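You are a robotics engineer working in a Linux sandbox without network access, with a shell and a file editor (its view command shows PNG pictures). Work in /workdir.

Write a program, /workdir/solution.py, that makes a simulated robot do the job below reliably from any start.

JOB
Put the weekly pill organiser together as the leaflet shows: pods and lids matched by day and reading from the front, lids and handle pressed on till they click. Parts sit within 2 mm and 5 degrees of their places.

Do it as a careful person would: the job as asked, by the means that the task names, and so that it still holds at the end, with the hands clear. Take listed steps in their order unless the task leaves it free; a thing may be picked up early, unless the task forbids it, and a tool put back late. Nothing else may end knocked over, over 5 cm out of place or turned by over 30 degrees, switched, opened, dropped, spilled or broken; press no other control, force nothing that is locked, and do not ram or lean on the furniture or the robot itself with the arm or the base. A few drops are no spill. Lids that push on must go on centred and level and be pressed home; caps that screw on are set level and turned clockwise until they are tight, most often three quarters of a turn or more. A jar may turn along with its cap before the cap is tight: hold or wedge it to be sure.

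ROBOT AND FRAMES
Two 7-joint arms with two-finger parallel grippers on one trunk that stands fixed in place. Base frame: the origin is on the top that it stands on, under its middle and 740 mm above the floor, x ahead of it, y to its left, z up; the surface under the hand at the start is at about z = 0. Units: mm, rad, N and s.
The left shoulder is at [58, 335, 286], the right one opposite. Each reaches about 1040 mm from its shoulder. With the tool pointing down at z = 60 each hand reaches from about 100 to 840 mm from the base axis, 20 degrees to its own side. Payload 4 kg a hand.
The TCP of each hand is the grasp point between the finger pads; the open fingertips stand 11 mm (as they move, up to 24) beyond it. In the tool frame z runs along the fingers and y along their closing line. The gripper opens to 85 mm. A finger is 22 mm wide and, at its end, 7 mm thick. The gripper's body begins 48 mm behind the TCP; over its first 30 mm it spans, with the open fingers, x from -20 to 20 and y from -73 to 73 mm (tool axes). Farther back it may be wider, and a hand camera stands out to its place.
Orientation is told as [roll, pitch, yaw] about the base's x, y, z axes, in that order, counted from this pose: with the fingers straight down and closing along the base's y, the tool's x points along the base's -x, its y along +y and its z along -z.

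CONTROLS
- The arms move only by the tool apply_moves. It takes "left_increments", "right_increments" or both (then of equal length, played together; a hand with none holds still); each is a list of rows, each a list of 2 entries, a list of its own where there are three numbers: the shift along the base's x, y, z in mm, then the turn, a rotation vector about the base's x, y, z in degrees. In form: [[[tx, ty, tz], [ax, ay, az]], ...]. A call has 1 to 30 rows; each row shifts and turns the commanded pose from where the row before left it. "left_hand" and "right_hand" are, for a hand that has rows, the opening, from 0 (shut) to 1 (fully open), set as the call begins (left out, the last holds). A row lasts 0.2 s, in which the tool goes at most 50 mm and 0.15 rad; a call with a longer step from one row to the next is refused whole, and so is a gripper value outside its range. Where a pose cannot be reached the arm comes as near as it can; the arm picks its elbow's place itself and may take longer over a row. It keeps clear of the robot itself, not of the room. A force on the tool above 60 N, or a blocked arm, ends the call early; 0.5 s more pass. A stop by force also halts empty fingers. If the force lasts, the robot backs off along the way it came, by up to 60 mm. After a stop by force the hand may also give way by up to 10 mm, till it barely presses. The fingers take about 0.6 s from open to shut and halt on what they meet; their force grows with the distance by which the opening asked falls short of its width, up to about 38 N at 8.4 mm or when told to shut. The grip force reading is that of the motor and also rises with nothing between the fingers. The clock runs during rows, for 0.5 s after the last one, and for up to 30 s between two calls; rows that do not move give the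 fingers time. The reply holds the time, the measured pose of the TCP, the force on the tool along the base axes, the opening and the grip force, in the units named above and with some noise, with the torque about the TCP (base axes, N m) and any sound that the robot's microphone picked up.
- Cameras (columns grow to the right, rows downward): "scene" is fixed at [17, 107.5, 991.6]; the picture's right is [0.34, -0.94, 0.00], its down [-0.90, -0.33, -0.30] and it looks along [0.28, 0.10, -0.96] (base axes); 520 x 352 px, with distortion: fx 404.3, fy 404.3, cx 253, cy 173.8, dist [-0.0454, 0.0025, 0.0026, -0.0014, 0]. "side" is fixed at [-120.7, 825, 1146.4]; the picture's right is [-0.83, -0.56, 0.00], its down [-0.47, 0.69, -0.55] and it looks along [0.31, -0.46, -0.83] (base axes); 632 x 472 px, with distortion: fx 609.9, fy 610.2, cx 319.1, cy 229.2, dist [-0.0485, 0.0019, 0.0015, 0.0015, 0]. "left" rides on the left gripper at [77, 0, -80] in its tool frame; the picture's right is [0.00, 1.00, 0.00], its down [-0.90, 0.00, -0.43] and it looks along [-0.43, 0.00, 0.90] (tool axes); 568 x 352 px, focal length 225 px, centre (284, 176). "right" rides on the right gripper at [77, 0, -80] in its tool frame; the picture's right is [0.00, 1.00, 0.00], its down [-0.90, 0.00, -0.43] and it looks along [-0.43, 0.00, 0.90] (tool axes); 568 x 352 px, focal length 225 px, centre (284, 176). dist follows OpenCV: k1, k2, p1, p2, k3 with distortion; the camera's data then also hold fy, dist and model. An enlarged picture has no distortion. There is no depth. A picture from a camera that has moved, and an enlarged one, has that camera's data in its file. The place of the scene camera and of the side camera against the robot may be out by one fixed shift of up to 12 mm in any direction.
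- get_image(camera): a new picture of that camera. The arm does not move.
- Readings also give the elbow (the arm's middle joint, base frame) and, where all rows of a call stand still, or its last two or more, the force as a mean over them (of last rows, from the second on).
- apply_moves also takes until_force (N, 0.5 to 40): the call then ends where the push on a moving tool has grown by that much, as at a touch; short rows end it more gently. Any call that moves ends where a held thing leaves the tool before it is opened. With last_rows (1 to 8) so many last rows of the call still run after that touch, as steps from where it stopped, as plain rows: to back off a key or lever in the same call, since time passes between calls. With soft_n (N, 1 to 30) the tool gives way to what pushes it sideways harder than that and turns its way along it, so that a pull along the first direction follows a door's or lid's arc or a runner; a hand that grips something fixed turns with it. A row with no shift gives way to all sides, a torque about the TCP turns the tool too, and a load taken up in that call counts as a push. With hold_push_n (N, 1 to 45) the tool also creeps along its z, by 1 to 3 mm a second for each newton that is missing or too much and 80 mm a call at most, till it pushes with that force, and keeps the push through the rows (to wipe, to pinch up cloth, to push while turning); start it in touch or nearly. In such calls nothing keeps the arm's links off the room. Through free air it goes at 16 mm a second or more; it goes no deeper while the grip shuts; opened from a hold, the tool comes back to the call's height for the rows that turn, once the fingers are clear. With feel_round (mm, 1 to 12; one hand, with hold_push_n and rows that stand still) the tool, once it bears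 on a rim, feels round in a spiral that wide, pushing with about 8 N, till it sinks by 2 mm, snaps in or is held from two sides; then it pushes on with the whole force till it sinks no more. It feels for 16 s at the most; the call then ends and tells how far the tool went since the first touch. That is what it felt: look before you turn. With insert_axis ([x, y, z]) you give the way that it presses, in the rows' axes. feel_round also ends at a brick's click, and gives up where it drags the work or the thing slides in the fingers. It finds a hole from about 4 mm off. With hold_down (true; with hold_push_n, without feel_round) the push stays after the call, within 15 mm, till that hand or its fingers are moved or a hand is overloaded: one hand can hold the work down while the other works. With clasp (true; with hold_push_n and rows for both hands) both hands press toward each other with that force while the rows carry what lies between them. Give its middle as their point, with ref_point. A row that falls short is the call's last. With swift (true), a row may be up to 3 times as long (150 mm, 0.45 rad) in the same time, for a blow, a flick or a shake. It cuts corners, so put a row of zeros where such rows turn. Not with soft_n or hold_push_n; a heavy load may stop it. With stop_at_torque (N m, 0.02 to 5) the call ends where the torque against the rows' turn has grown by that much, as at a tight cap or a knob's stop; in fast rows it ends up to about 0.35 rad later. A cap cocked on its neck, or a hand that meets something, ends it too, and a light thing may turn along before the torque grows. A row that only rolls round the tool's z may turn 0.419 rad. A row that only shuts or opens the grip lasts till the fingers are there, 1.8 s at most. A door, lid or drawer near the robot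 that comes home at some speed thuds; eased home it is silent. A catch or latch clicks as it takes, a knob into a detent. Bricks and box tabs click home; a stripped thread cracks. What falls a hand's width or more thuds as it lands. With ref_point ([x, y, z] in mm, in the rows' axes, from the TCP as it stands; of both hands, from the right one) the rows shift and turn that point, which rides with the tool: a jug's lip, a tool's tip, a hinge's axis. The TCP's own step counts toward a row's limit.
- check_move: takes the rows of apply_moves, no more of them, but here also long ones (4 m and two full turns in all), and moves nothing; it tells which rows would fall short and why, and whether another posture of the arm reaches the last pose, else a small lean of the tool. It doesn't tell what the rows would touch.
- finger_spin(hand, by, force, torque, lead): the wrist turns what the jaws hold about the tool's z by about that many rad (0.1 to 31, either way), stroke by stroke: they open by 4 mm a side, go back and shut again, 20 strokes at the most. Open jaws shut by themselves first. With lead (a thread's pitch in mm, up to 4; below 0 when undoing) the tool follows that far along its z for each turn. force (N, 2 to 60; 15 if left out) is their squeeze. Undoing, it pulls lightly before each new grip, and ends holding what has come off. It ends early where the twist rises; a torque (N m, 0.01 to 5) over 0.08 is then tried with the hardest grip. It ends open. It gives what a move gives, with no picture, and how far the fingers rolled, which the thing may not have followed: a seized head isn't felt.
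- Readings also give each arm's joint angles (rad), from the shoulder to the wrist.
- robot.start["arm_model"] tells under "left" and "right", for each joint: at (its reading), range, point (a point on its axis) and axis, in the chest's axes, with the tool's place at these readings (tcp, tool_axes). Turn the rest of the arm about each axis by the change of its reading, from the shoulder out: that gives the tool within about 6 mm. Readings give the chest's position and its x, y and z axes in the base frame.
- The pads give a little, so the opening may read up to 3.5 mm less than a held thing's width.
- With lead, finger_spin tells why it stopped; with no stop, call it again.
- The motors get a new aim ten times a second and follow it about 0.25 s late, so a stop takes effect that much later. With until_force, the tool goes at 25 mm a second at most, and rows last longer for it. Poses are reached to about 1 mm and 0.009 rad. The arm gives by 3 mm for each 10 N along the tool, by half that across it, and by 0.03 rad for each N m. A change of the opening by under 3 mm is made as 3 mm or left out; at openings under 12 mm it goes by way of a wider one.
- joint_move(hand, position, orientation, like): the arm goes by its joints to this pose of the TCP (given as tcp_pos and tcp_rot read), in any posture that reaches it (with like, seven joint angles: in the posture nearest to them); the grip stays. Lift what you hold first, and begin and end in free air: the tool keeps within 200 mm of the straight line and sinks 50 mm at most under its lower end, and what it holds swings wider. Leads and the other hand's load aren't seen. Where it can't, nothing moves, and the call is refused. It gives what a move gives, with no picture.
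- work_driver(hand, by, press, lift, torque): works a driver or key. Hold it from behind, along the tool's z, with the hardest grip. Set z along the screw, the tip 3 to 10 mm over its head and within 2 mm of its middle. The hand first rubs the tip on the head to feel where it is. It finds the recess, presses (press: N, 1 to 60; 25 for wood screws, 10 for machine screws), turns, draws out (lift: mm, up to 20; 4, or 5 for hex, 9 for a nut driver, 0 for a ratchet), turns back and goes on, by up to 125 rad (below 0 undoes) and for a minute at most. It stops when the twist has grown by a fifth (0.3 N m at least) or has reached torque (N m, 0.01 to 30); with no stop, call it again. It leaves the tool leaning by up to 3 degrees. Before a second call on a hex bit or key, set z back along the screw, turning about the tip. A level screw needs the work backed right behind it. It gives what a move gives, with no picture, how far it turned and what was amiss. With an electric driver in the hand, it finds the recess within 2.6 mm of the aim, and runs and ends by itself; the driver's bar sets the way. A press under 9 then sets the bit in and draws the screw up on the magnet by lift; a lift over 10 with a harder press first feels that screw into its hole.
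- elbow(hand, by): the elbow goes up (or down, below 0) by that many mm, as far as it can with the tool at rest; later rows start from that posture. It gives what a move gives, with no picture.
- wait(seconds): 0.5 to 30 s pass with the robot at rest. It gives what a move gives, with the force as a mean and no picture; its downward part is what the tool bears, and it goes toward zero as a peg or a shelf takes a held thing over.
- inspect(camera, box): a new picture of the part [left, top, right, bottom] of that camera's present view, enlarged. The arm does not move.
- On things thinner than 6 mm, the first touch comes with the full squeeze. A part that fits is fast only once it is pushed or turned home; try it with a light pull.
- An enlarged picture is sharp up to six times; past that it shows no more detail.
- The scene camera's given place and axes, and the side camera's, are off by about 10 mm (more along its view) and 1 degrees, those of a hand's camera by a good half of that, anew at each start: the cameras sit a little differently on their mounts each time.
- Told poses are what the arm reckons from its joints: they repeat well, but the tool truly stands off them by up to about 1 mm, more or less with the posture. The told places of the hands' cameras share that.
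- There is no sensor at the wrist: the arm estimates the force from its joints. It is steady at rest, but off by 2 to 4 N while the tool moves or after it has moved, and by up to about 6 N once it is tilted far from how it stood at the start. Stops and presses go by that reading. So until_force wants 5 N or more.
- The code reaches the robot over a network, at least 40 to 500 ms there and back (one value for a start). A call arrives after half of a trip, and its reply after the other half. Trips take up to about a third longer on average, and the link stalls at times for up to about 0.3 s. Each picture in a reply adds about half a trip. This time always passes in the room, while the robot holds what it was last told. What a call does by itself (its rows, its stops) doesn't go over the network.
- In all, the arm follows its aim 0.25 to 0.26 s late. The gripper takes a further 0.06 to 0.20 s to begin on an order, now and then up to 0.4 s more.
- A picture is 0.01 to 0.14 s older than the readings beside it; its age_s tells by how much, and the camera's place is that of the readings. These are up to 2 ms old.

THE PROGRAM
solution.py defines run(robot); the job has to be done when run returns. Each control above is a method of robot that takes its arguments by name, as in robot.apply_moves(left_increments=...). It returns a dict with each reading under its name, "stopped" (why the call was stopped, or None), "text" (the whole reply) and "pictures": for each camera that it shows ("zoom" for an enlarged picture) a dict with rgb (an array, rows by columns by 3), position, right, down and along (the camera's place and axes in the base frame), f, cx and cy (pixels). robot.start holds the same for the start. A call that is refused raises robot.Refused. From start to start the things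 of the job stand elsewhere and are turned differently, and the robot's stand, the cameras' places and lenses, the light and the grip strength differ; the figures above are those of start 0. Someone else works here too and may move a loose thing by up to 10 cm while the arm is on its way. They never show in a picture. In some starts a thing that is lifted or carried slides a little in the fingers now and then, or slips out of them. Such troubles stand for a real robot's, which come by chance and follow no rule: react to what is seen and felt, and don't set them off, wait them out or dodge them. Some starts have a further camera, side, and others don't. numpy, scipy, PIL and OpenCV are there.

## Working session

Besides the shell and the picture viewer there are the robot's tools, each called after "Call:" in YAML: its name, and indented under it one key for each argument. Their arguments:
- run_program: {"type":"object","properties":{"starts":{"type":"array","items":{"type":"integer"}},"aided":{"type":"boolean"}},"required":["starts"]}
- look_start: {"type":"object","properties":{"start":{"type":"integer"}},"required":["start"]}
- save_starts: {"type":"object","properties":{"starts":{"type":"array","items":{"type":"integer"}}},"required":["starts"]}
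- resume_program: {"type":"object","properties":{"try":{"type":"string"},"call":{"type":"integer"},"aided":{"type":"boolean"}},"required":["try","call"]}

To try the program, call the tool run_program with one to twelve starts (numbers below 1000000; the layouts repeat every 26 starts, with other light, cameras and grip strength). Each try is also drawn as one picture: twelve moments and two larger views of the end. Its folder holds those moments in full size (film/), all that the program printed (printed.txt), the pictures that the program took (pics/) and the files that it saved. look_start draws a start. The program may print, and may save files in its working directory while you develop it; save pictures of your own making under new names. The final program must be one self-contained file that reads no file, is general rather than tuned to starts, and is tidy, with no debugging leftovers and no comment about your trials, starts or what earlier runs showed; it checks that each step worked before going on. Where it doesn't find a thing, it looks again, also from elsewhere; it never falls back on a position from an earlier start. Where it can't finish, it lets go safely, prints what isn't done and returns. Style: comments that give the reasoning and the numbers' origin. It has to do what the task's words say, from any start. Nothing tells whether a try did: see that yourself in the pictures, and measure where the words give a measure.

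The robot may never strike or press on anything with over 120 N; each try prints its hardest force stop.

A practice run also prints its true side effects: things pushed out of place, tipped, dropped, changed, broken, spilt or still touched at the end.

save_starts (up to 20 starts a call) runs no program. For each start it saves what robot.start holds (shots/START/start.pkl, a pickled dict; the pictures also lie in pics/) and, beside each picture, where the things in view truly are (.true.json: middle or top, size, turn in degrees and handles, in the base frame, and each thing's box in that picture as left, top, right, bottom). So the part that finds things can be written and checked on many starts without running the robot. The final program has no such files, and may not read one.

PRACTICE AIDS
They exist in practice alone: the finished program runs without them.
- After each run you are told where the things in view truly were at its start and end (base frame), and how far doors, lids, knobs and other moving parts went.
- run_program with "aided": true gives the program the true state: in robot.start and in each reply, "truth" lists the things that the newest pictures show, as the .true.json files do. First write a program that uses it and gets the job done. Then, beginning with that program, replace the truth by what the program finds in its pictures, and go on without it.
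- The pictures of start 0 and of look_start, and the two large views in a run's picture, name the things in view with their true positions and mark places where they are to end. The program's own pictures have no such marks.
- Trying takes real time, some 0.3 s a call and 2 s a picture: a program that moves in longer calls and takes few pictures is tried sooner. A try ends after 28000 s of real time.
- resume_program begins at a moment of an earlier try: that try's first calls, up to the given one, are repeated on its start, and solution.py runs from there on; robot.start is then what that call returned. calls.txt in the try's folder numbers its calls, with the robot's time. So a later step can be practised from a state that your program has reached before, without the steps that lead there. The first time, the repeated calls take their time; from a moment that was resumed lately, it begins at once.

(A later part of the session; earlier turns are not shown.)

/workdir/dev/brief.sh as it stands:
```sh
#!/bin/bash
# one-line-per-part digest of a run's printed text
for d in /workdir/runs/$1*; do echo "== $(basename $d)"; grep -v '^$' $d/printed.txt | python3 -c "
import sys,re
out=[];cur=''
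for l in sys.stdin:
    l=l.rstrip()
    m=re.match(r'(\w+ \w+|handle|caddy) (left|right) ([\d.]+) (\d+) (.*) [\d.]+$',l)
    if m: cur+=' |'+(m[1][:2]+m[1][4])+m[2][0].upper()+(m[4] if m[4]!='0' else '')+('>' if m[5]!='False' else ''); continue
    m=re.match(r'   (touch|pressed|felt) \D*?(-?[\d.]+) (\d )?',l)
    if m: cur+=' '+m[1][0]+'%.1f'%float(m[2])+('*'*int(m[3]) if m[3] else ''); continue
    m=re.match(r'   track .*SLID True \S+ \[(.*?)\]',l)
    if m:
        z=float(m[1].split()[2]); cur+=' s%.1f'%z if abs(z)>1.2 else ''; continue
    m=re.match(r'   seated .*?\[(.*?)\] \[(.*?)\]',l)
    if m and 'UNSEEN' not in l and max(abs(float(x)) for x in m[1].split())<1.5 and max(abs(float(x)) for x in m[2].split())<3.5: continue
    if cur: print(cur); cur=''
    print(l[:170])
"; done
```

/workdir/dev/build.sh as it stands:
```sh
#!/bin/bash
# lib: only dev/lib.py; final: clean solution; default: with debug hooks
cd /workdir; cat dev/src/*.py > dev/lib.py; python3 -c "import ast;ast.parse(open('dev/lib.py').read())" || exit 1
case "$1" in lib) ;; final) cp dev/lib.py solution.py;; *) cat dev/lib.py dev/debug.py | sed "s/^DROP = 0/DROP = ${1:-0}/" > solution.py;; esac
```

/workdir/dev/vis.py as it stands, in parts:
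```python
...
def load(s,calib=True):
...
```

```bash
cd /workdir/dev; ./build.sh final; ./brief.sh 037
```

```text
== 037_start124
survey 84 182.3 missing []
 |MOpR12> |MOpR t0.1 |TUpL s-6.5 t0.9 |WEpR> s-2.5 |WEpR t10.5 p10.2 f0.2 |THpR12 t-0.2 |FRpR12 t1.2 |SApR t0.5 |SUpR12 t-0.5 |MOlR t1.4 p-0.3* |TUlR> |TUlR t1.1 p-0.4* |WElR12> |WElR t0.6 p-0.9* |THlR t1.0 p-0.7* |FRlR t1.3 p-0.3* |SAlR t0.1 p-1.4*
   step_out 553 right False [  94. -163.  170.] [  94. -163.  170.] None
 |SUlL> |SUlR
   track 603 SUN lid False 0.0
   track 603 SUN lid SLID False 0 [-0. -0. -0.] [ 0.  0. -0.]
SUN lid: the SUN lid has shifted in the fingers
 |SUlR t1.6 p-0.3* |halR t9.3 p0.3 f0.0 p-1.2*
The organiser is together.
END {'check_move': 173, 'apply_moves': 350, 'elbow': 7, 'get_image': 67, 'joint_move': 22, 'inspect': 47} cpu 65
== 037_start131
survey 87 199.2 missing []
 |MOpR
  ! 102 stopped in row 7 (right hand): the held thing left the tool; the commanded pose is now the measured one
MON pod: the MON pod slipped out of the fingers
   fallen 123 MON pod 1.06 [227. 176.  15.] up [-0. -0.  1.] [([228.0, 177.0, 14.0], 0)]
 |MOpR t10.7 p6.1 f0.2 |TUpR t0.3 |WEpR t0.3 |THpR t0.1 |FRpL t0.3 |SApR t0.7 |SUpR12 t-0.1 |MOlR t1.4 p-0.2* |TUlR t1.3 p-0.5* |WElL s-3.1 t0.4 p-1.1* |THlL t1.2 p-0.8* |FRlR12
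  ! 439 stopped in row 8 (right hand): the held thing left the tool; the commanded pose is now the measured one
FRI lid: the FRI lid slipped out of the fingers
   fallen 461 FRI lid 1.06 [ 463. -226.    6.] up [ 0. -0.  1.] [([464.0, -224.0, 7.0], 0)]
 |FRlL> |FRlL t1.4 p-0.2* |SAlL t5.0 p4.6 f0.2* |SUlL t0.7 p-0.9* |halL t0.8 p-1.6*
The organiser is together.
END {'check_move': 142, 'apply_moves': 310, 'joint_move': 10, 'get_image': 68, 'elbow': 10, 'inspect': 50} cpu 86
== 037_start133
survey 91 174.8 missing []
 |MOpR>
   step_out 119 right True [177. 359.  79.] [359. 293. 150.] MON pod
 |MOpR t-0.3
   step_out 153 right True [ 65. 131.  79.] [191. 112. 150.] None
 |TUpL> |TUpR t-0.0 |WEpR24> |WEpR t0.5 |THpL12> |THpR t-0.2 |FRpL t-0.0 |SApL t0.1 |SUpL t0.2 |MOlR t1.4 p-0.1* |TUlR t1.2 p-0.3* |WElR12> |WElR t4.0 p3.8 f0.5* |THlR> |THlR t0.8 p-1.1* |FRlR t2.0 p0.2* |SAlR t1.1 p-0.4* |SUlL t0.7 p-1.2* |halR t0.6 p-0.7*
The organiser is together.
END {'check_move': 183, 'apply_moves': 349, 'joint_move': 15, 'elbow': 9, 'get_image': 68, 'inspect': 45} cpu 67
== 037_start145
   step_out 55 left True [ 209. -293.  191.] [ 375. -228.  260.] None
survey 91 166.4 missing []
 |MOpR35 t0.0 |TUpR12> |TUpR45 t10.1 p0.2 |cayL6> |WEpL t10.4 p10.2 f-0.2 |THpL t-0.3 |FRpL t-0.1 |SApL t0.2 |SUpL t0.1 |MOlR35 t4.9 p4.5 f-0.5* |TUlR> |TUlL12 t0.7 p-1.3* |WElR12> |WElL t0.2 p-1.4* |THlR> |THlL t1.0 p-1.0* |FRlR24 t1.0 p-1.4* |SAlR24 t0.2 p-1.6* |SUlR12 t0.6 p-1.7* |halL12 t0.3 p-3.8*
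The organiser is together.
END {'check_move': 162, 'apply_moves': 334, 'joint_move': 18, 'get_image': 65, 'elbow': 10, 'inspect': 44} cpu 62
== 037_start162
survey 88 158.4 missing []
 |MOpL35> |MOpL t-0.2 |TUpL12 t10.3 p-0.0 |WEpR12> |WEpR t0.3 |THpL> |THpR t10.3 p10.0 f-0.4 |FRpL> |FRpR t0.3 |SApR>
  ! 362 stopped in row 11 (right hand): the held thing left the tool; the commanded pose is now the measured one
SAT pod: the SAT pod slipped out of the fingers
   fallen 384 SAT pod 1.07 [311. 283.  14.] up [-0. -0.  1.] [([311.0, 282.0, 14.0], 0)]
 |SApR t0.2 |SUpL> |SUpR35 t0.4 |MOlR t0.8 p-0.9* |TUlR
  ! 514 stopped in row 4 (right hand): the held thing left the tool; the commanded pose is now the measured one
TUE lid: the TUE lid slipped out of the fingers
   fallen 535 TUE lid 1.05 [329. 122.   7.] up [-0. -0.  1.] [([329.0, 121.0, 7.0], 0)]
 |TUlR
  ! 548 stopped in row 3 (right hand): the held thing left the tool; the commanded pose is now the measured one
TUE lid: the TUE lid slipped out of the fingers
   fallen 569 TUE lid 1.02 [334. 131.   6.] up [-0.  0.  1.] [([334.0, 130.0, 7.0], 0)]
 |TUlL12 t4.7 p3.4 f0.3*
   fallen 616 THU lid 0.93 [240.   9.   7.] up [-0. -0.  1.] [([240.0, 8.0, 7.0], 0)]
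 |WElR> |WElR t1.4 p-0.5* |THlR12 t1.2 p-0.6* |FRlR s-5.4 t-0.5 p-2.3* |SAlR t1.1 p-0.7* |SUlR35 t1.1 p-0.7* |halR t0.7 p-5.1*
The organiser is together.
END {'check_move': 221, 'apply_moves': 410, 'joint_move': 11, 'get_image': 84, 'elbow': 6, 'inspect': 65} cpu 136
== 037_start171
survey 87 151.7 missing []
 |MOpR35 t0.6 |TUpR12> |TUpR45
   track 154 TUE pod False 0.21
 t13.1 p2.7 |cayL6> |WEpL t10.7 p10.5 f-0.3 |THpL t-0.8 |FRpL s-4.0 t0.4 |SApL s-4.0 t0.3 |SUpL t-0.8 |MOlR35 s-4.3 t3.4 p2.8 f-1.4* |TUlR> |TUlL12 t0.5 p-1.4* |WElR24>
  ! 428 stopped in row 4 (right hand): the held thing left the tool; the commanded pose is now the measured one
WED lid: the WED lid slipped out of the fingers
   fallen 449 WED lid 1.0 [ 408. -275.    6.] up [-0.  0.  1.] [([408.0, -273.0, 7.0], 0)]
 |WElL s-4.2 t-3.1 p-5.0* |THlR> |THlL s-4.1 t0.8 p-1.0* |FRlR24 t4.5 p3.7 f-0.7* |SAlR24 s-3.2 t4.0 p2.7 f-1.0* |SUlR12 t0.8 p-1.1* |halL12 s-4.9 t-0.1 p-3.0 f-8.2 p-12.8*
The organiser is together.
END {'check_move': 166, 'apply_moves': 342, 'joint_move': 18, 'get_image': 68, 'elbow': 10, 'inspect': 48} cpu 74
```

```bash
cd /workdir; python3 - <<'EOF'
import pickle, numpy as np
d=pickle.load(open('runs/037_start162/log.pkl','rb'))
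last=None; hands=None; low=[]
for n,(k,a,o) in enumerate(d['log'],1):
    if not o: continue
    if 'left_tcp_pos' in o: low.append(min(o['left_tcp_pos'][2],o['right_tcp_pos'][2]))
    for t in o.get('truth') or []:
        if isinstance(t,dict) and t.get('name')=='pill caddy':
            c=np.array(t['centre'])
            if last is None or np.linalg.norm(c-last)>3: print(n,c,t['yaw'],'lowest TCP so far',min(low,default=None)); last=c
EOF
cp -r dev/src dev/src_038; cmp solution.py dev/lib.py && echo "final build in place"
```

```text
1 [154. 117.   9.] 90.0 lowest TCP so far None
66 [174. 183.   9.] 89.0 lowest TCP so far 75.9
67 [180. 203.   9.] 88.0 lowest TCP so far 75.9
final build in place
```

Call:
run_program:
  starts: [197,159,214,170,176,157,166,142,148,132,134,137]

```text
start 197: the program ran to its end; ended at 1147 s after 679 calls; force stops 0; side effects: none; picture: runs/038_start197/film.png
truly, at the start (base frame, mm): pill caddy middle [175.0, -300.0, 9.0], turned 83.0 degrees; red day pod middle [212.0, -31.0, 14.0], turned -55.0 degrees; orange day pod middle [537.0, -40.0, 14.0], turned -111.0 degrees; yellow day pod middle [221.0, -93.0, 14.0], turned -92.0 degrees; green day pod middle [331.0, -24.0, 14.0], turned -66.0 degrees; blue day pod middle [454.0, -7.0, 14.0], turned -100.0 degrees; purple day pod middle [396.0, -207.0, 14.0], turned 0.0 degrees; pink day pod middle [353.0, -124.0, 14.0], turned -70.0 degrees; red pod lid middle [322.0, -624.0, 7.0], turned -129.0 degrees; orange pod lid middle [432.0, -423.0, 7.0], turned -64.0 degrees; yellow pod lid middle [168.0, -500.0, 7.0], turned -115.0 degrees; green pod lid middle [286.0, -444.0, 7.0], turned -83.0 degrees; blue pod lid middle [400.0, -510.0, 7.0],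 turned -51.0 degrees; purple pod lid middle [494.0, -578.0, 7.0], turned -88.0 degrees; pink pod lid middle [234.0, -603.0, 7.0], turned -85.0 degrees; caddy handle middle [343.0, -323.0, 32.0], turned -88.0 degrees
truly, at the end (base frame, mm): pill caddy middle [218.0, -293.0, 9.0], turned 81.0 degrees; red day pod middle [195.0, -399.0, 19.0], turned 80.0 degrees; orange day pod middle [201.0, -363.0, 19.0], turned 81.0 degrees; yellow day pod middle [207.0, -328.0, 19.0], turned 81.0 degrees; green day pod middle [212.0, -292.0, 19.0], turned 81.0 degrees; blue day pod middle [218.0, -256.0, 19.0], turned 81.0 degrees; purple day pod middle [224.0, -221.0, 19.0], turned 81.0 degrees; pink day pod middle [229.0, -185.0, 19.0], turned 81.0 degrees; red pod lid middle [195.0, -399.0, 35.0], turned 80.0 degrees; orange pod lid middle [201.0, -363.0, 35.0], turned 81.0 degrees; yellow pod lid middle [207.0, -328.0, 35.0], turned 81.0 degrees; green pod lid middle [212.0, -292.0, 35.0], turned 81.0 degrees; blue pod lid middle [218.0, -256.0, 35.0], turned 81.0 degrees; purple pod lid middle [224.0, -221.0, 35.0], turned 81.0 degrees; pink pod lid middle [229.0, -185.0, 35.0], turned 81.0 degrees; caddy handle middle [212.0, -292.0, 37.0], turned -99.0 degrees
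The organiser is together.

start 159: the program ran to its end; ended at 926 s after 681 calls; force stops 0; side effects: none; picture: runs/038_start159/film.png
truly, at the start (base frame, mm): pill caddy middle [173.0, 118.0, 9.0], turned -4.0 degrees; red day pod middle [177.0, 358.0, 14.0], turned -79.0 degrees; orange day pod middle [443.0, 361.0, 14.0], turned -71.0 degrees; yellow day pod middle [71.0, 227.0, 14.0], turned -95.0 degrees; green day pod middle [274.0, 402.0, 14.0], turned 146.0 degrees; blue day pod middle [352.0, 392.0, 14.0], turned -86.0 degrees; purple day pod middle [315.0, 238.0, 14.0], turned -95.0 degrees; pink day pod middle [311.0, 293.0, 14.0], turned -82.0 degrees; red pod lid middle [289.0, -213.0, 7.0], turned -85.0 degrees; orange pod lid middle [262.0, -31.0, 7.0], turned -110.0 degrees; yellow pod lid middle [119.0, -38.0, 7.0], turned -118.0 degrees; green pod lid middle [345.0, -48.0, 7.0], turned -119.0 degrees; blue pod lid middle [351.0, -117.0, 7.0], turned -84.0 degrees; purple pod lid middle [429.0, -187.0, 7.0], turned -125.0 degrees; pink pod lid middle [140.0, -210.0, 7.0], turned -57.0 degrees; caddy handle middle [411.0, 77.0, 32.0], turned -93.0 degrees
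truly, at the end (base frame, mm): pill caddy middle [173.0, 119.0, 9.0], turned -4.0 degrees; red day pod middle [66.0, 132.0, 19.0], turned -3.0 degrees; orange day pod middle [102.0, 130.0, 19.0], turned -3.0 degrees; yellow day pod middle [138.0, 127.0, 19.0], turned -3.0 degrees; green day pod middle [174.0, 125.0, 19.0], turned -4.0 degrees; blue day pod middle [210.0, 123.0, 19.0], turned -4.0 degrees; purple day pod middle [246.0, 120.0, 19.0], turned -4.0 degrees; pink day pod middle [282.0, 117.0, 19.0], turned -4.0 degrees; red pod lid middle [66.0, 132.0, 35.0], turned -3.0 degrees; orange pod lid middle [102.0, 130.0, 35.0], turned -4.0 degrees; yellow pod lid middle [138.0, 127.0, 35.0], turned -3.0 degrees; green pod lid middle [174.0, 125.0, 35.0], turned -4.0 degrees; blue pod lid middle [210.0, 123.0, 35.0], turned -4.0 degrees; purple pod lid middle [246.0, 120.0, 35.0], turned -4.0 degrees; pink pod lid middle [282.0, 117.0, 35.0], turned -4.0 degrees; caddy handle middle [174.0, 125.0, 37.0], turned 176.0 degrees
SUN lid: the SUN lid slipped out of the fingers
The organiser is together.

start 214: the program ran to its end; ended at 1073 s after 716 calls; force stops 0; side effects: none; picture: runs/038_start214/film.png
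truly, at the start (base frame, mm): pill caddy middle [154.0, 117.0, 9.0], turned 90.0 degrees; red day pod middle [138.0, 411.0, 14.0], turned -88.0 degrees; orange day pod middle [530.0, 467.0, 14.0], turned -63.0 degrees; yellow day pod middle [255.0, 370.0, 14.0], turned -77.0 degrees; green day pod middle [278.0, 498.0, 14.0], turned -68.0 degrees; blue day pod middle [352.0, 512.0, 14.0], turned -61.0 degrees; purple day pod middle [307.0, 278.0, 14.0], turned -120.0 degrees; pink day pod middle [392.0, 439.0, 14.0], turned 7.0 degrees; red pod lid middle [325.0, -95.0, 7.0], turned 96.0 degrees; orange pod lid middle [341.0, 121.0, 7.0], turned -80.0 degrees; yellow pod lid middle [357.0, 49.0, 7.0], turned -79.0 degrees; green pod lid middle [240.0, 8.0, 7.0], turned -109.0 degrees; blue pod lid middle [451.0, -12.0, 7.0], turned -68.0 degrees; purple pod lid middle [472.0, -83.0, 7.0], turned -59.0 degrees; pink pod lid middle [172.0, -101.0, 7.0], turned -117.0 degrees; caddy handle middle [447.0, 187.0, 32.0], turned -102.0 degrees
truly, at the end (base frame, mm): pill caddy middle [186.0, 134.0, 9.0], turned 90.0 degrees; red day pod middle [180.0, 27.0, 19.0], turned 90.0 degrees; orange day pod middle [180.0, 63.0, 19.0], turned 90.0 degrees; yellow day pod middle [180.0, 99.0, 19.0], turned 89.0 degrees; green day pod middle [180.0, 135.0, 19.0], turned 90.0 degrees; blue day pod middle [181.0, 171.0, 19.0], turned 90.0 degrees; purple day pod middle [181.0, 207.0, 19.0], turned 90.0 degrees; pink day pod middle [181.0, 243.0, 19.0], turned 90.0 degrees; red pod lid middle [180.0, 27.0, 35.0], turned 90.0 degrees; orange pod lid middle [180.0, 63.0, 35.0], turned 90.0 degrees; yellow pod lid middle [180.0, 99.0, 35.0], turned 89.0 degrees; green pod lid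 middle [180.0, 135.0, 35.0], turned 90.0 degrees; blue pod lid middle [181.0, 171.0, 35.0], turned 90.0 degrees; purple pod lid middle [181.0, 207.0, 35.0], turned 90.0 degrees; pink pod lid middle [181.0, 243.0, 35.0], turned 90.0 degrees; caddy handle middle [180.0, 134.0, 37.0], turned -90.0 degrees
WED lid: the WED lid slipped out of the fingers
FRI lid: the FRI lid slipped out of the fingers
The organiser is together.

start 170: the program ran to its end; ended at 962 s after 597 calls; force stops 0; side effects: none; picture: runs/038_start170/film.png
truly, at the start (base frame, mm): pill caddy middle [226.0, 283.0, 9.0], turned -119.0 degrees; red day pod middle [372.0, 527.0, 14.0], turned 59.0 degrees; orange day pod middle [623.0, 299.0, 14.0], turned -119.0 degrees; yellow day pod middle [383.0, 250.0, 14.0], turned -145.0 degrees; green day pod middle [404.0, 437.0, 14.0], turned -51.0 degrees; blue day pod middle [505.0, 388.0, 14.0], turned -114.0 degrees; purple day pod middle [427.0, 355.0, 14.0], turned -123.0 degrees; pink day pod middle [512.0, 262.0, 14.0], turned -146.0 degrees; red pod lid middle [97.0, 19.0, 7.0], turned -117.0 degrees; orange pod lid middle [265.0, -17.0, 7.0], turned 145.0 degrees; yellow pod lid middle [83.0, 126.0, 7.0], turned -122.0 degrees; green pod lid middle [202.0, 29.0, 7.0], turned -111.0 degrees; blue pod lid middle [227.0, -118.0, 7.0], turned -106.0 degrees; purple pod lid middle [147.0, -58.0, 7.0], turned -112.0 degrees; pink pod lid middle [7.0, 154.0, 7.0], turned 68.0 degrees; caddy handle middle [396.0, 120.0, 32.0], turned -149.0 degrees
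truly, at the end (base frame, mm): pill caddy middle [224.0, 285.0, 9.0], turned -119.0 degrees; red day pod middle [281.0, 376.0, 19.0], turned -119.0 degrees; orange day pod middle [264.0, 345.0, 19.0], turned -119.0 degrees; yellow day pod middle [247.0, 314.0, 19.0], turned -119.0 degrees; green day pod middle [229.0, 282.0, 19.0], turned -119.0 degrees; blue day pod middle [211.0, 251.0, 19.0], turned -119.0 degrees; purple day pod middle [194.0, 219.0, 19.0], turned -119.0 degrees; pink day pod middle [177.0, 188.0, 19.0], turned -119.0 degrees; red pod lid middle [281.0, 376.0, 35.0], turned -119.0 degrees; orange pod lid middle [264.0, 345.0, 35.0], turned -119.0 degrees; yellow pod lid middle [247.0, 314.0, 35.0], turned -119.0 degrees; green pod lid middle [229.0, 282.0, 35.0], turned -119.0 degrees; blue pod lid middle [211.0, 251.0, 35.0], turned -119.0 degrees; purple pod lid middle [194.0, 219.0, 35.0], turned -119.0 degrees; pink pod lid middle [177.0, 188.0, 35.0], turned -119.0 degrees; caddy handle middle [229.0, 282.0, 37.0], turned -119.0 degrees
The organiser is together.

start 176: the program ran to its end; ended at 878 s after 630 calls; force stops 0; side effects: none; picture: runs/038_start176/film.png
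truly, at the start (base frame, mm): pill caddy middle [171.0, 159.0, 9.0], turned 175.0 degrees; red day pod middle [166.0, 314.0, 14.0], turned -96.0 degrees; orange day pod middle [505.0, 391.0, 14.0], turned -131.0 degrees; yellow day pod middle [143.0, 254.0, 14.0], turned -116.0 degrees; green day pod middle [267.0, 409.0, 14.0], turned -115.0 degrees; blue day pod middle [352.0, 372.0, 14.0], turned -100.0 degrees; purple day pod middle [281.0, 304.0, 14.0], turned -109.0 degrees; pink day pod middle [460.0, 262.0, 14.0], turned -121.0 degrees; red pod lid middle [333.0, -200.0, 7.0], turned -120.0 degrees; orange pod lid middle [478.0, 6.0, 7.0], turned -104.0 degrees; yellow pod lid middle [119.0, -6.0, 7.0], turned -76.0 degrees; green pod lid middle [206.0, 13.0, 7.0], turned -76.0 degrees; blue pod lid middle [490.0, -163.0, 7.0], turned -69.0 degrees; purple pod lid middle [302.0, -39.0, 7.0], turned -101.0 degrees; pink pod lid middle [144.0, -163.0, 7.0], turned -75.0 degrees; caddy handle middle [418.0, 72.0, 32.0], turned -87.0 degrees
truly, at the end (base frame, mm): pill caddy middle [172.0, 158.0, 9.0], turned 175.0 degrees; red day pod middle [279.0, 142.0, 19.0], turned 175.0 degrees; orange day pod middle [244.0, 145.0, 19.0], turned 175.0 degrees; yellow day pod middle [208.0, 149.0, 19.0], turned 175.0 degrees; green day pod middle [172.0, 152.0, 19.0], turned 174.0 degrees; blue day pod middle [136.0, 155.0, 19.0], turned 175.0 degrees; purple day pod middle [100.0, 159.0, 19.0], turned 174.0 degrees; pink day pod middle [64.0, 162.0, 19.0], turned 175.0 degrees; red pod lid middle [279.0, 142.0, 35.0], turned 175.0 degrees; orange pod lid middle [244.0, 145.0, 35.0], turned 175.0 degrees; yellow pod lid middle [208.0, 149.0, 35.0], turned 175.0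 degrees; green pod lid middle [172.0, 152.0, 35.0], turned 174.0 degrees; blue pod lid middle [136.0, 155.0, 35.0], turned 175.0 degrees; purple pod lid middle [100.0, 159.0, 35.0], turned 174.0 degrees; pink pod lid middle [64.0, 162.0, 35.0], turned 175.0 degrees; caddy handle middle [172.0, 152.0, 37.0], turned 175.0 degrees
The organiser is together.

start 157: the program ran to its end; ended at 926 s after 580 calls; force stops 0; side effects: none; picture: runs/038_start157/film.png
truly, at the start (base frame, mm): pill caddy middle [215.0, -55.0, 9.0], turned 170.0 degrees; red day pod middle [188.0, 294.0, 14.0], turned -148.0 degrees; orange day pod middle [480.0, 233.0, 14.0], turned 37.0 degrees; yellow day pod middle [136.0, 154.0, 14.0], turned -59.0 degrees; green day pod middle [270.0, 285.0, 14.0], turned -93.0 degrees; blue day pod middle [363.0, 338.0, 14.0], turned -66.0 degrees; purple day pod middle [226.0, 101.0, 14.0], turned -118.0 degrees; pink day pod middle [294.0, 198.0, 14.0], turned -71.0 degrees; red pod lid middle [328.0, -285.0, 7.0], turned -114.0 degrees; orange pod lid middle [425.0, -171.0, 7.0], turned -72.0 degrees; yellow pod lid middle [138.0, -164.0, 7.0], turned -90.0 degrees; green pod lid middle [235.0, -175.0, 7.0], turned -53.0 degrees; blue pod lid middle [518.0, -236.0, 7.0], turned -71.0 degrees; purple pod lid middle [418.0, -269.0, 7.0], turned -92.0 degrees; pink pod lid middle [246.0, -314.0, 7.0], turned 0.0 degrees; caddy handle middle [409.0, 15.0, 32.0], turned -94.0 degrees
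truly, at the end (base frame, mm): pill caddy middle [216.0, -53.0, 9.0], turned 170.0 degrees; red day pod middle [322.0, -77.0, 19.0], turned 170.0 degrees; orange day pod middle [287.0, -71.0, 19.0], turned 170.0 degrees; yellow day pod middle [251.0, -65.0, 19.0], turned 170.0 degrees; green day pod middle [216.0, -59.0, 19.0], turned 170.0 degrees; blue day pod middle [180.0, -52.0, 19.0], turned 170.0 degrees; purple day pod middle [144.0, -46.0, 19.0], turned 170.0 degrees; pink day pod middle [109.0, -40.0, 19.0], turned 170.0 degrees; red pod lid middle [322.0, -77.0, 35.0], turned 169.0 degrees; orange pod lid middle [287.0, -71.0, 35.0], turned 170.0 degrees; yellow pod lid middle [251.0, -65.0, 35.0], turned 170.0 degrees; green pod lid middle [216.0, -59.0, 35.0], turned 170.0 degrees; blue pod lid middle [180.0, -52.0, 35.0], turned 170.0 degrees; purple pod lid middle [144.0, -46.0, 35.0], turned 170.0 degrees; pink pod lid middle [109.0, -40.0, 35.0], turned 170.0 degrees; caddy handle middle [215.0, -59.0, 37.0], turned -10.0 degrees
MON pod: the MON pod slipped out of the fingers
FRI lid: the FRI lid slipped out of the fingers
The organiser is together.

start 166: the program ran to its end; ended at 732 s after 514 calls; force stops 0; side effects: none; picture: runs/038_start166/film.png
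truly, at the start (base frame, mm): pill caddy middle [214.0, 58.0, 9.0], turned 33.0 degrees; red day pod middle [258.0, 290.0, 14.0], turned 166.0 degrees; orange day pod middle [542.0, 253.0, 14.0], turned -101.0 degrees; yellow day pod middle [170.0, 211.0, 14.0], turned 61.0 degrees; green day pod middle [321.0, 291.0, 14.0], turned -90.0 degrees; blue day pod middle [404.0, 267.0, 14.0], turned -53.0 degrees; purple day pod middle [305.0, 220.0, 14.0], turned -91.0 degrees; pink day pod middle [407.0, 165.0, 14.0], turned -82.0 degrees; red pod lid middle [334.0, -263.0, 7.0], turned -110.0 degrees; orange pod lid middle [406.0, -208.0, 7.0], turned -86.0 degrees; yellow pod lid middle [230.0, -133.0, 7.0], turned -62.0 degrees; green pod lid middle [338.0, -170.0, 7.0], turned -97.0 degrees; blue pod lid middle [509.0, -285.0, 7.0], turned -105.0 degrees; purple pod lid middle [407.0, -308.0, 7.0], turned -102.0 degrees; pink pod lid middle [181.0, -234.0, 7.0], turned -98.0 degrees; caddy handle middle [463.0, -10.0, 32.0], turned -106.0 degrees
truly, at the end (base frame, mm): pill caddy middle [215.0, 58.0, 9.0], turned 33.0 degrees; red day pod middle [121.0, 4.0, 19.0], turned 33.0 degrees; orange day pod middle [152.0, 24.0, 19.0], turned 33.0 degrees; yellow day pod middle [182.0, 43.0, 19.0], turned 33.0 degrees; green day pod middle [212.0, 63.0, 19.0], turned 33.0 degrees; blue day pod middle [242.0, 83.0, 19.0], turned 33.0 degrees; purple day pod middle [272.0, 102.0, 19.0], turned 33.0 degrees; pink day pod middle [303.0, 121.0, 19.0], turned 33.0 degrees; red pod lid middle [121.0, 4.0, 35.0], turned 33.0 degrees; orange pod lid middle [152.0, 24.0, 35.0], turned 33.0 degrees; yellow pod lid middle [182.0, 43.0, 35.0], turned 33.0 degrees; green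 pod lid middle [212.0, 63.0, 35.0], turned 33.0 degrees; blue pod lid middle [242.0, 83.0, 35.0], turned 33.0 degrees; purple pod lid middle [272.0, 102.0, 35.0], turned 33.0 degrees; pink pod lid middle [303.0, 121.0, 35.0], turned 33.0 degrees; caddy handle middle [212.0, 63.0, 37.0], turned -147.0 degrees
The organiser is together.

start 142: the program ran to its end; ended at 825 s after 579 calls; force stops 0; side effects: none; picture: runs/038_start142/film.png
truly, at the start (base frame, mm): pill caddy middle [193.0, 97.0, 9.0], turned 1.0 degrees; red day pod middle [229.0, 321.0, 14.0], turned -92.0 degrees; orange day pod middle [484.0, 234.0, 14.0], turned -80.0 degrees; yellow day pod middle [257.0, 232.0, 14.0], turned -96.0 degrees; green day pod middle [333.0, 338.0, 14.0], turned -88.0 degrees; blue day pod middle [417.0, 367.0, 14.0], turned -72.0 degrees; purple day pod middle [344.0, 190.0, 14.0], turned -40.0 degrees; pink day pod middle [408.0, 292.0, 14.0], turned -178.0 degrees; red pod lid middle [353.0, -214.0, 7.0], turned 177.0 degrees; orange pod lid middle [330.0, -96.0, 7.0], turned -69.0 degrees; yellow pod lid middle [235.0, -178.0, 7.0], turned -111.0 degrees; green pod lid middle [319.0, -154.0, 7.0], turned -92.0 degrees; blue pod lid middle [471.0, -141.0, 7.0], turned -105.0 degrees; purple pod lid middle [333.0, -307.0, 7.0], turned 105.0 degrees; pink pod lid middle [166.0, -275.0, 7.0], turned 102.0 degrees; caddy handle middle [412.0, 71.0, 32.0], turned -85.0 degrees
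truly, at the end (base frame, mm): pill caddy middle [190.0, 97.0, 9.0], turned 1.0 degrees; red day pod middle [82.0, 101.0, 19.0], turned 1.0 degrees; orange day pod middle [119.0, 102.0, 19.0], turned 1.0 degrees; yellow day pod middle [154.0, 102.0, 19.0], turned 1.0 degrees; green day pod middle [191.0, 102.0, 19.0], turned 1.0 degrees; blue day pod middle [226.0, 103.0, 19.0], turned 1.0 degrees; purple day pod middle [263.0, 104.0, 19.0], turned 1.0 degrees; pink day pod middle [299.0, 104.0, 19.0], turned 1.0 degrees; red pod lid middle [82.0, 101.0, 35.0], turned 1.0 degrees; orange pod lid middle [119.0, 102.0, 35.0], turned 1.0 degrees; yellow pod lid middle [154.0, 102.0, 35.0], turned 1.0 degrees; green pod lid middle [191.0, 102.0, 35.0], turned 1.0 degrees; blue pod lid middle [226.0, 103.0, 35.0], turned 1.0 degrees; purple pod lid middle [263.0, 104.0, 35.0], turned 1.0 degrees; pink pod lid middle [299.0, 104.0, 35.0], turned 1.0 degrees; caddy handle middle [190.0, 103.0, 37.0], turned 1.0 degrees
MON pod: the MON pod slipped out of the fingers
The organiser is together.

start 148: the program ran to its end; ended at 850 s after 552 calls; force stops 0; side effects: none; picture: runs/038_start148/film.png
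truly, at the start (base frame, mm): pill caddy middle [233.0, -31.0, 9.0], turned -7.0 degrees; red day pod middle [152.0, 310.0, 14.0], turned -109.0 degrees; orange day pod middle [484.0, 314.0, 14.0], turned 65.0 degrees; yellow day pod middle [167.0, 116.0, 14.0], turned -84.0 degrees; green day pod middle [254.0, 330.0, 14.0], turned -68.0 degrees; blue day pod middle [363.0, 357.0, 14.0], turned -89.0 degrees; purple day pod middle [276.0, 230.0, 14.0], turned -15.0 degrees; pink day pod middle [376.0, 238.0, 14.0], turned -92.0 degrees; red pod lid middle [325.0, -211.0, 7.0], turned -85.0 degrees; orange pod lid middle [403.0, -155.0, 7.0], turned -105.0 degrees; yellow pod lid middle [196.0, -132.0, 7.0], turned -111.0 degrees; green pod lid middle [323.0, -124.0, 7.0], turned -74.0 degrees; blue pod lid middle [518.0, -217.0, 7.0], turned 138.0 degrees; purple pod lid middle [381.0, -279.0, 7.0], turned -101.0 degrees; pink pod lid middle [260.0, -272.0, 7.0], turned -66.0 degrees; caddy handle middle [440.0, 73.0, 32.0], turned -85.0 degrees
truly, at the end (base frame, mm): pill caddy middle [233.0, -29.0, 9.0], turned -7.0 degrees; red day pod middle [126.0, -10.0, 19.0], turned -7.0 degrees; orange day pod middle [162.0, -14.0, 19.0], turned -7.0 degrees; yellow day pod middle [197.0, -19.0, 19.0], turned -6.0 degrees; green day pod middle [234.0, -23.0, 19.0], turned -7.0 degrees; blue day pod middle [269.0, -27.0, 19.0], turned -7.0 degrees; purple day pod middle [305.0, -32.0, 19.0], turned -7.0 degrees; pink day pod middle [341.0, -36.0, 19.0], turned -7.0 degrees; red pod lid middle [126.0, -10.0, 35.0], turned -7.0 degrees; orange pod lid middle [162.0, -14.0, 35.0], turned -7.0 degrees; yellow pod lid middle [197.0, -19.0, 35.0], turned -6.0 degrees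; green pod lid middle [234.0, -23.0, 35.0], turned -7.0 degrees; blue pod lid middle [269.0, -27.0, 35.0], turned -7.0 degrees; purple pod lid middle [305.0, -32.0, 35.0], turned -7.0 degrees; pink pod lid middle [341.0, -36.0, 35.0], turned -7.0 degrees; caddy handle middle [233.0, -23.0, 37.0], turned -7.0 degrees
MON pod: the MON pod slipped out of the fingers
The organiser is together.

start 132: the program ran to its end; ended at 708 s after 520 calls; force stops 0; side effects: none; picture: runs/038_start132/film.png
truly, at the start (base frame, mm): pill caddy middle [262.0, 182.0, 9.0], turned -89.0 degrees; red day pod middle [139.0, 472.0, 14.0], turned -124.0 degrees; orange day pod middle [493.0, 489.0, 14.0], turned -99.0 degrees; yellow day pod middle [165.0, 329.0, 14.0], turned -110.0 degrees; green day pod middle [234.0, 488.0, 14.0], turned -107.0 degrees; blue day pod middle [310.0, 541.0, 14.0], turned -59.0 degrees; purple day pod middle [233.0, 424.0, 14.0], turned -113.0 degrees; pink day pod middle [415.0, 453.0, 14.0], turned -83.0 degrees; red pod lid middle [320.0, -73.0, 7.0], turned -102.0 degrees; orange pod lid middle [412.0, 20.0, 7.0], turned -74.0 degrees; yellow pod lid middle [162.0, 14.0, 7.0], turned -83.0 degrees; green pod lid middle [340.0, -6.0, 7.0], turned -74.0 degrees; blue pod lid middle [485.0, -101.0, 7.0], turned -89.0 degrees; purple pod lid middle [310.0, -137.0, 7.0], turned -97.0 degrees; pink pod lid middle [235.0, -42.0, 7.0], turned -106.0 degrees; caddy handle middle [398.0, 235.0, 32.0], turned -61.0 degrees
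truly, at the end (base frame, mm): pill caddy middle [261.0, 182.0, 9.0], turned -89.0 degrees; red day pod middle [266.0, 290.0, 19.0], turned -89.0 degrees; orange day pod middle [266.0, 254.0, 19.0], turned -89.0 degrees; yellow day pod middle [267.0, 218.0, 19.0], turned -89.0 degrees; green day pod middle [267.0, 182.0, 19.0], turned -89.0 degrees; blue day pod middle [268.0, 146.0, 19.0], turned -89.0 degrees; purple day pod middle [269.0, 110.0, 19.0], turned -89.0 degrees; pink day pod middle [269.0, 74.0, 19.0], turned -89.0 degrees; red pod lid middle [266.0, 290.0, 35.0], turned -89.0 degrees; orange pod lid middle [266.0, 254.0, 35.0], turned -89.0 degrees; yellow pod lid middle [267.0, 218.0, 35.0], turned -89.0 degrees; green pod lid middle [267.0, 182.0, 35.0], turned -89.0 degrees; blue pod lid middle [268.0, 146.0, 35.0], turned -89.0 degrees; purple pod lid middle [269.0, 110.0, 35.0], turned -89.0 degrees; pink pod lid middle [269.0, 74.0, 35.0], turned -89.0 degrees; caddy handle middle [267.0, 182.0, 37.0], turned -89.0 degrees
The organiser is together.

start 134: the program ran to its end; ended at 773 s after 528 calls; force stops 0; side effects: none; picture: runs/038_start134/film.png
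truly, at the start (base frame, mm): pill caddy middle [254.0, 97.0, 9.0], turned -101.0 degrees; red day pod middle [157.0, 304.0, 14.0], turned -93.0 degrees; orange day pod middle [514.0, 366.0, 14.0], turned -78.0 degrees; yellow day pod middle [244.0, 346.0, 14.0], turned -134.0 degrees; green day pod middle [270.0, 426.0, 14.0], turned 64.0 degrees; blue day pod middle [421.0, 409.0, 14.0], turned -71.0 degrees; purple day pod middle [315.0, 339.0, 14.0], turned -94.0 degrees; pink day pod middle [370.0, 280.0, 14.0], turned -90.0 degrees; red pod lid middle [328.0, -193.0, 7.0], turned -98.0 degrees; orange pod lid middle [477.0, -12.0, 7.0], turned -83.0 degrees; yellow pod lid middle [231.0, -99.0, 7.0], turned -111.0 degrees; green pod lid middle [374.0, -131.0, 7.0], turned -85.0 degrees; blue pod lid middle [533.0, -149.0, 7.0], turned -81.0 degrees; purple pod lid middle [443.0, -124.0, 7.0], turned 98.0 degrees; pink pod lid middle [149.0, -175.0, 7.0], turned 58.0 degrees; caddy handle middle [406.0, 97.0, 32.0], turned -83.0 degrees
truly, at the end (base frame, mm): pill caddy middle [253.0, 99.0, 9.0], turned -101.0 degrees; red day pod middle [281.0, 203.0, 19.0], turned -101.0 degrees; orange day pod middle [273.0, 169.0, 19.0], turned -101.0 degrees; yellow day pod middle [266.0, 133.0, 19.0], turned -101.0 degrees; green day pod middle [259.0, 98.0, 19.0], turned -101.0 degrees; blue day pod middle [252.0, 63.0, 19.0], turned -101.0 degrees; purple day pod middle [245.0, 27.0, 19.0], turned -101.0 degrees; pink day pod middle [238.0, -9.0, 19.0], turned -101.0 degrees; red pod lid middle [281.0, 203.0, 35.0], turned -101.0 degrees; orange pod lid middle [273.0, 169.0, 35.0], turned -101.0 degrees; yellow pod lid middle [266.0, 133.0, 35.0], turned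 -101.0 degrees; green pod lid middle [259.0, 98.0, 35.0], turned -101.0 degrees; blue pod lid middle [252.0, 63.0, 35.0], turned -101.0 degrees; purple pod lid middle [245.0, 27.0, 35.0], turned -101.0 degrees; pink pod lid middle [238.0, -9.0, 35.0], turned -101.0 degrees; caddy handle middle [259.0, 98.0, 37.0], turned -101.0 degrees
The organiser is together.

start 137: the program ran to its end; ended at 705 s after 486 calls; force stops 0; side effects: none; picture: runs/038_start137/film.png
truly, at the start (base frame, mm): pill caddy middle [265.0, 19.0, 9.0], turned 49.0 degrees; red day pod middle [171.0, 232.0, 14.0], turned -96.0 degrees; orange day pod middle [488.0, 269.0, 14.0], turned 150.0 degrees; yellow day pod middle [243.0, 200.0, 14.0], turned -71.0 degrees; green day pod middle [301.0, 270.0, 14.0], turned -107.0 degrees; blue day pod middle [323.0, 340.0, 14.0], turned -88.0 degrees; purple day pod middle [318.0, 203.0, 14.0], turned -97.0 degrees; pink day pod middle [382.0, 260.0, 14.0], turned -5.0 degrees; red pod lid middle [315.0, -305.0, 7.0], turned -127.0 degrees; orange pod lid middle [392.0, -225.0, 7.0], turned -92.0 degrees; yellow pod lid middle [139.0, -184.0, 7.0], turned -117.0 degrees; green pod lid middle [302.0, -169.0, 7.0], turned -32.0 degrees; blue pod lid middle [495.0, -270.0, 7.0], turned -66.0 degrees; purple pod lid middle [414.0, -280.0, 7.0], turned -72.0 degrees; pink pod lid middle [146.0, -250.0, 7.0], turned -74.0 degrees; caddy handle middle [439.0, -20.0, 32.0], turned -98.0 degrees
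truly, at the end (base frame, mm): pill caddy middle [266.0, 19.0, 9.0], turned 51.0 degrees; red day pod middle [193.0, -61.0, 19.0], turned 51.0 degrees; orange day pod middle [216.0, -34.0, 19.0], turned 51.0 degrees; yellow day pod middle [239.0, -6.0, 19.0], turned 51.0 degrees; green day pod middle [262.0, 22.0, 19.0], turned 51.0 degrees; blue day pod middle [284.0, 50.0, 19.0], turned 51.0 degrees; purple day pod middle [307.0, 78.0, 19.0], turned 51.0 degrees; pink day pod middle [330.0, 106.0, 19.0], turned 51.0 degrees; red pod lid middle [193.0, -61.0, 35.0], turned 51.0 degrees; orange pod lid middle [216.0, -34.0, 35.0], turned 51.0 degrees; yellow pod lid middle [239.0, -6.0, 35.0], turned 51.0 degrees; green pod lid middle [262.0, 22.0, 35.0], turned 51.0 degrees; blue pod lid middle [284.0, 50.0, 35.0], turned 51.0 degrees; purple pod lid middle [307.0, 78.0, 35.0], turned 51.0 degrees; pink pod lid middle [330.0, 106.0, 35.0], turned 51.0 degrees; caddy handle middle [262.0, 22.0, 37.0], turned -129.0 degrees
The organiser is together.
```

```bash
cd /workdir; cmp solution.py runs/038_start197/solution.py && echo "solution.py is the one that was run"
python3 - <<'EOF'
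import numpy as np
# caddy x y yaw | pods MON..SUN (the lids were reported at the same x, y) | handle
D={197:"218 -293 81 195 -399 201 -363 207 -328 212 -292 218 -256 224 -221 229 -185 212 -292",
159:"173 119 -4 66 132 102 130 138 127 174 125 210 123 246 120 282 117 174 125",
214:"186 134 90 180 27 180 63 180 99 180 135 181 171 181 207 181 243 180 134",
170:"224 285 -119 281 376 264 345 247 314 229 282 211 251 194 219 177 188 229 282",
176:"172 158 175 279 142 244 145 208 149 172 152 136 155 100 159 64 162 172 152",
157:"216 -53 170 322 -77 287 -71 251 -65 216 -59 180 -52 144 -46 109 -40 215 -59",
166:"215 58 33 121 4 152 24 182 43 212 63 242 83 272 102 303 121 212 63",
142:"190 97 1 82 101 119 102 154 102 191 102 226 103 263 104 299 104 190 103",
148:"233 -29 -7 126 -10 162 -14 197 -19 234 -23 269 -27 305 -32 341 -36 233 -23",
132:"261 182 -89 266 290 266 254 267 218 267 182 268 146 269 110 269 74 267 182",
134:"253 99 -101 281 203 273 169 266 133 259 98 252 63 245 27 238 -9 259 98",
137:"266 19 51 193 -61 216 -34 239 -6 262 22 284 50 307 78 330 106 262 22"}
for s,t in D.items():
    v=np.array(t.split(),float); p=v[3::2]+1j*v[4::2]
    seats=v[0]+1j*v[1]+np.exp(1j*np.radians(v[2]))*(np.r_[36*(np.arange(7)-3),0]+6j)
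    print(s,round(abs(p-seats).max(),1),end=' | ')
EOF
echo; cat runs/038_*/printed.txt | grep -c slipped; grep -l slipped runs/038_*/printed.txt | wc -l; grep -n -i "truth\|pickle\|open(\|practice\|DROP\b" solution.py; awk 'length>100' solution.py | wc -l
```

```text
solution.py is the one that was run
197 0.7 | 159 1.0 | 214 1.4 | 170 0.9 | 176 1.1 | 157 1.2 | 166 1.1 | 142 1.5 | 148 1.1 | 132 0.9 | 134 1.7 | 137 1.0 | 
7
5
1650:    def seat_is_open(self):
2112:        elif not (plan := planner.to_seat()) and not planner.seat_is_open():
0
```

View /workdir/runs/038_start214/film.png

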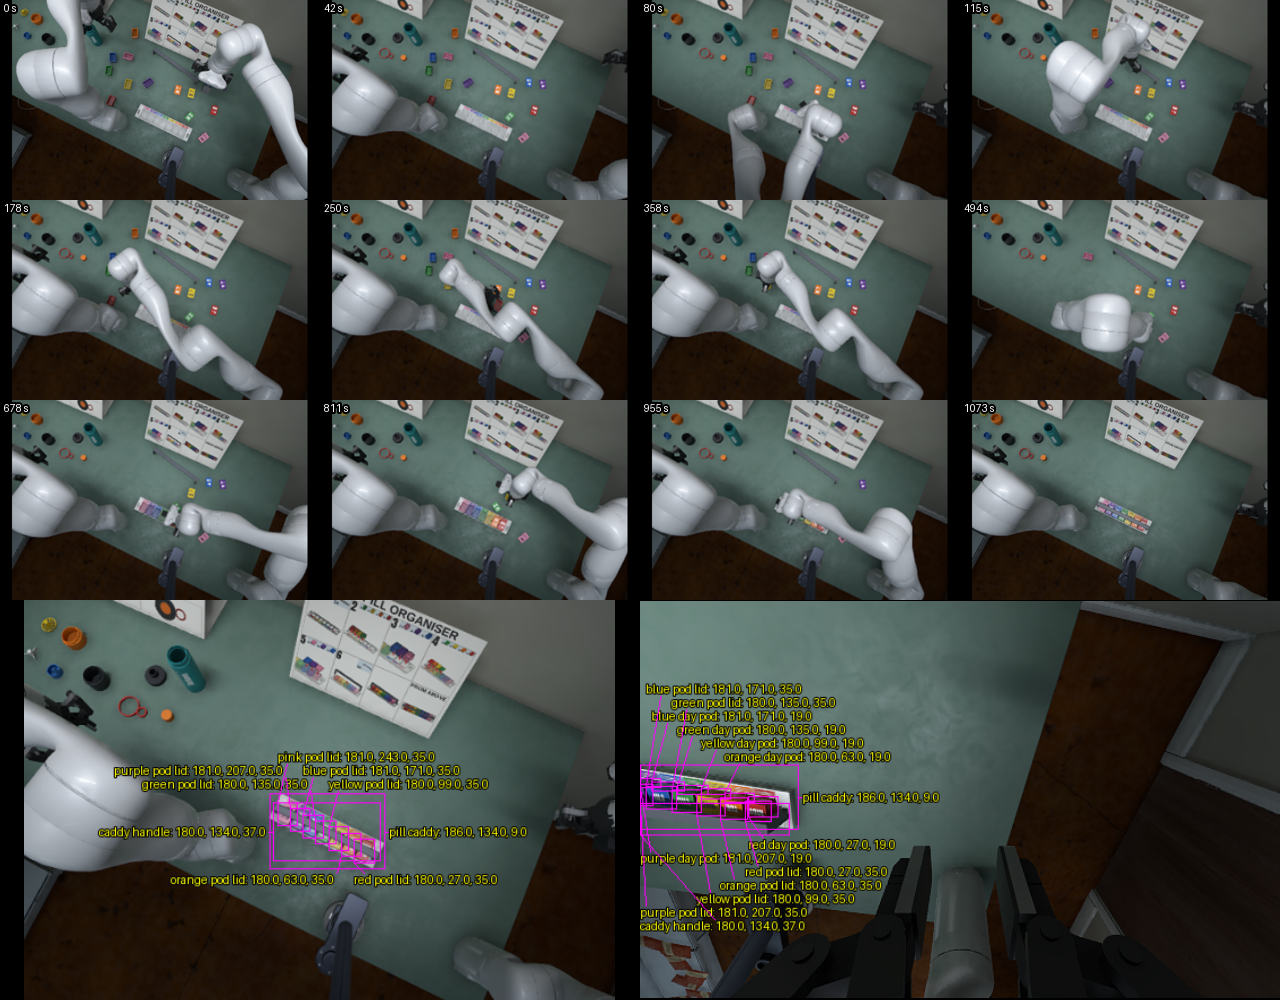

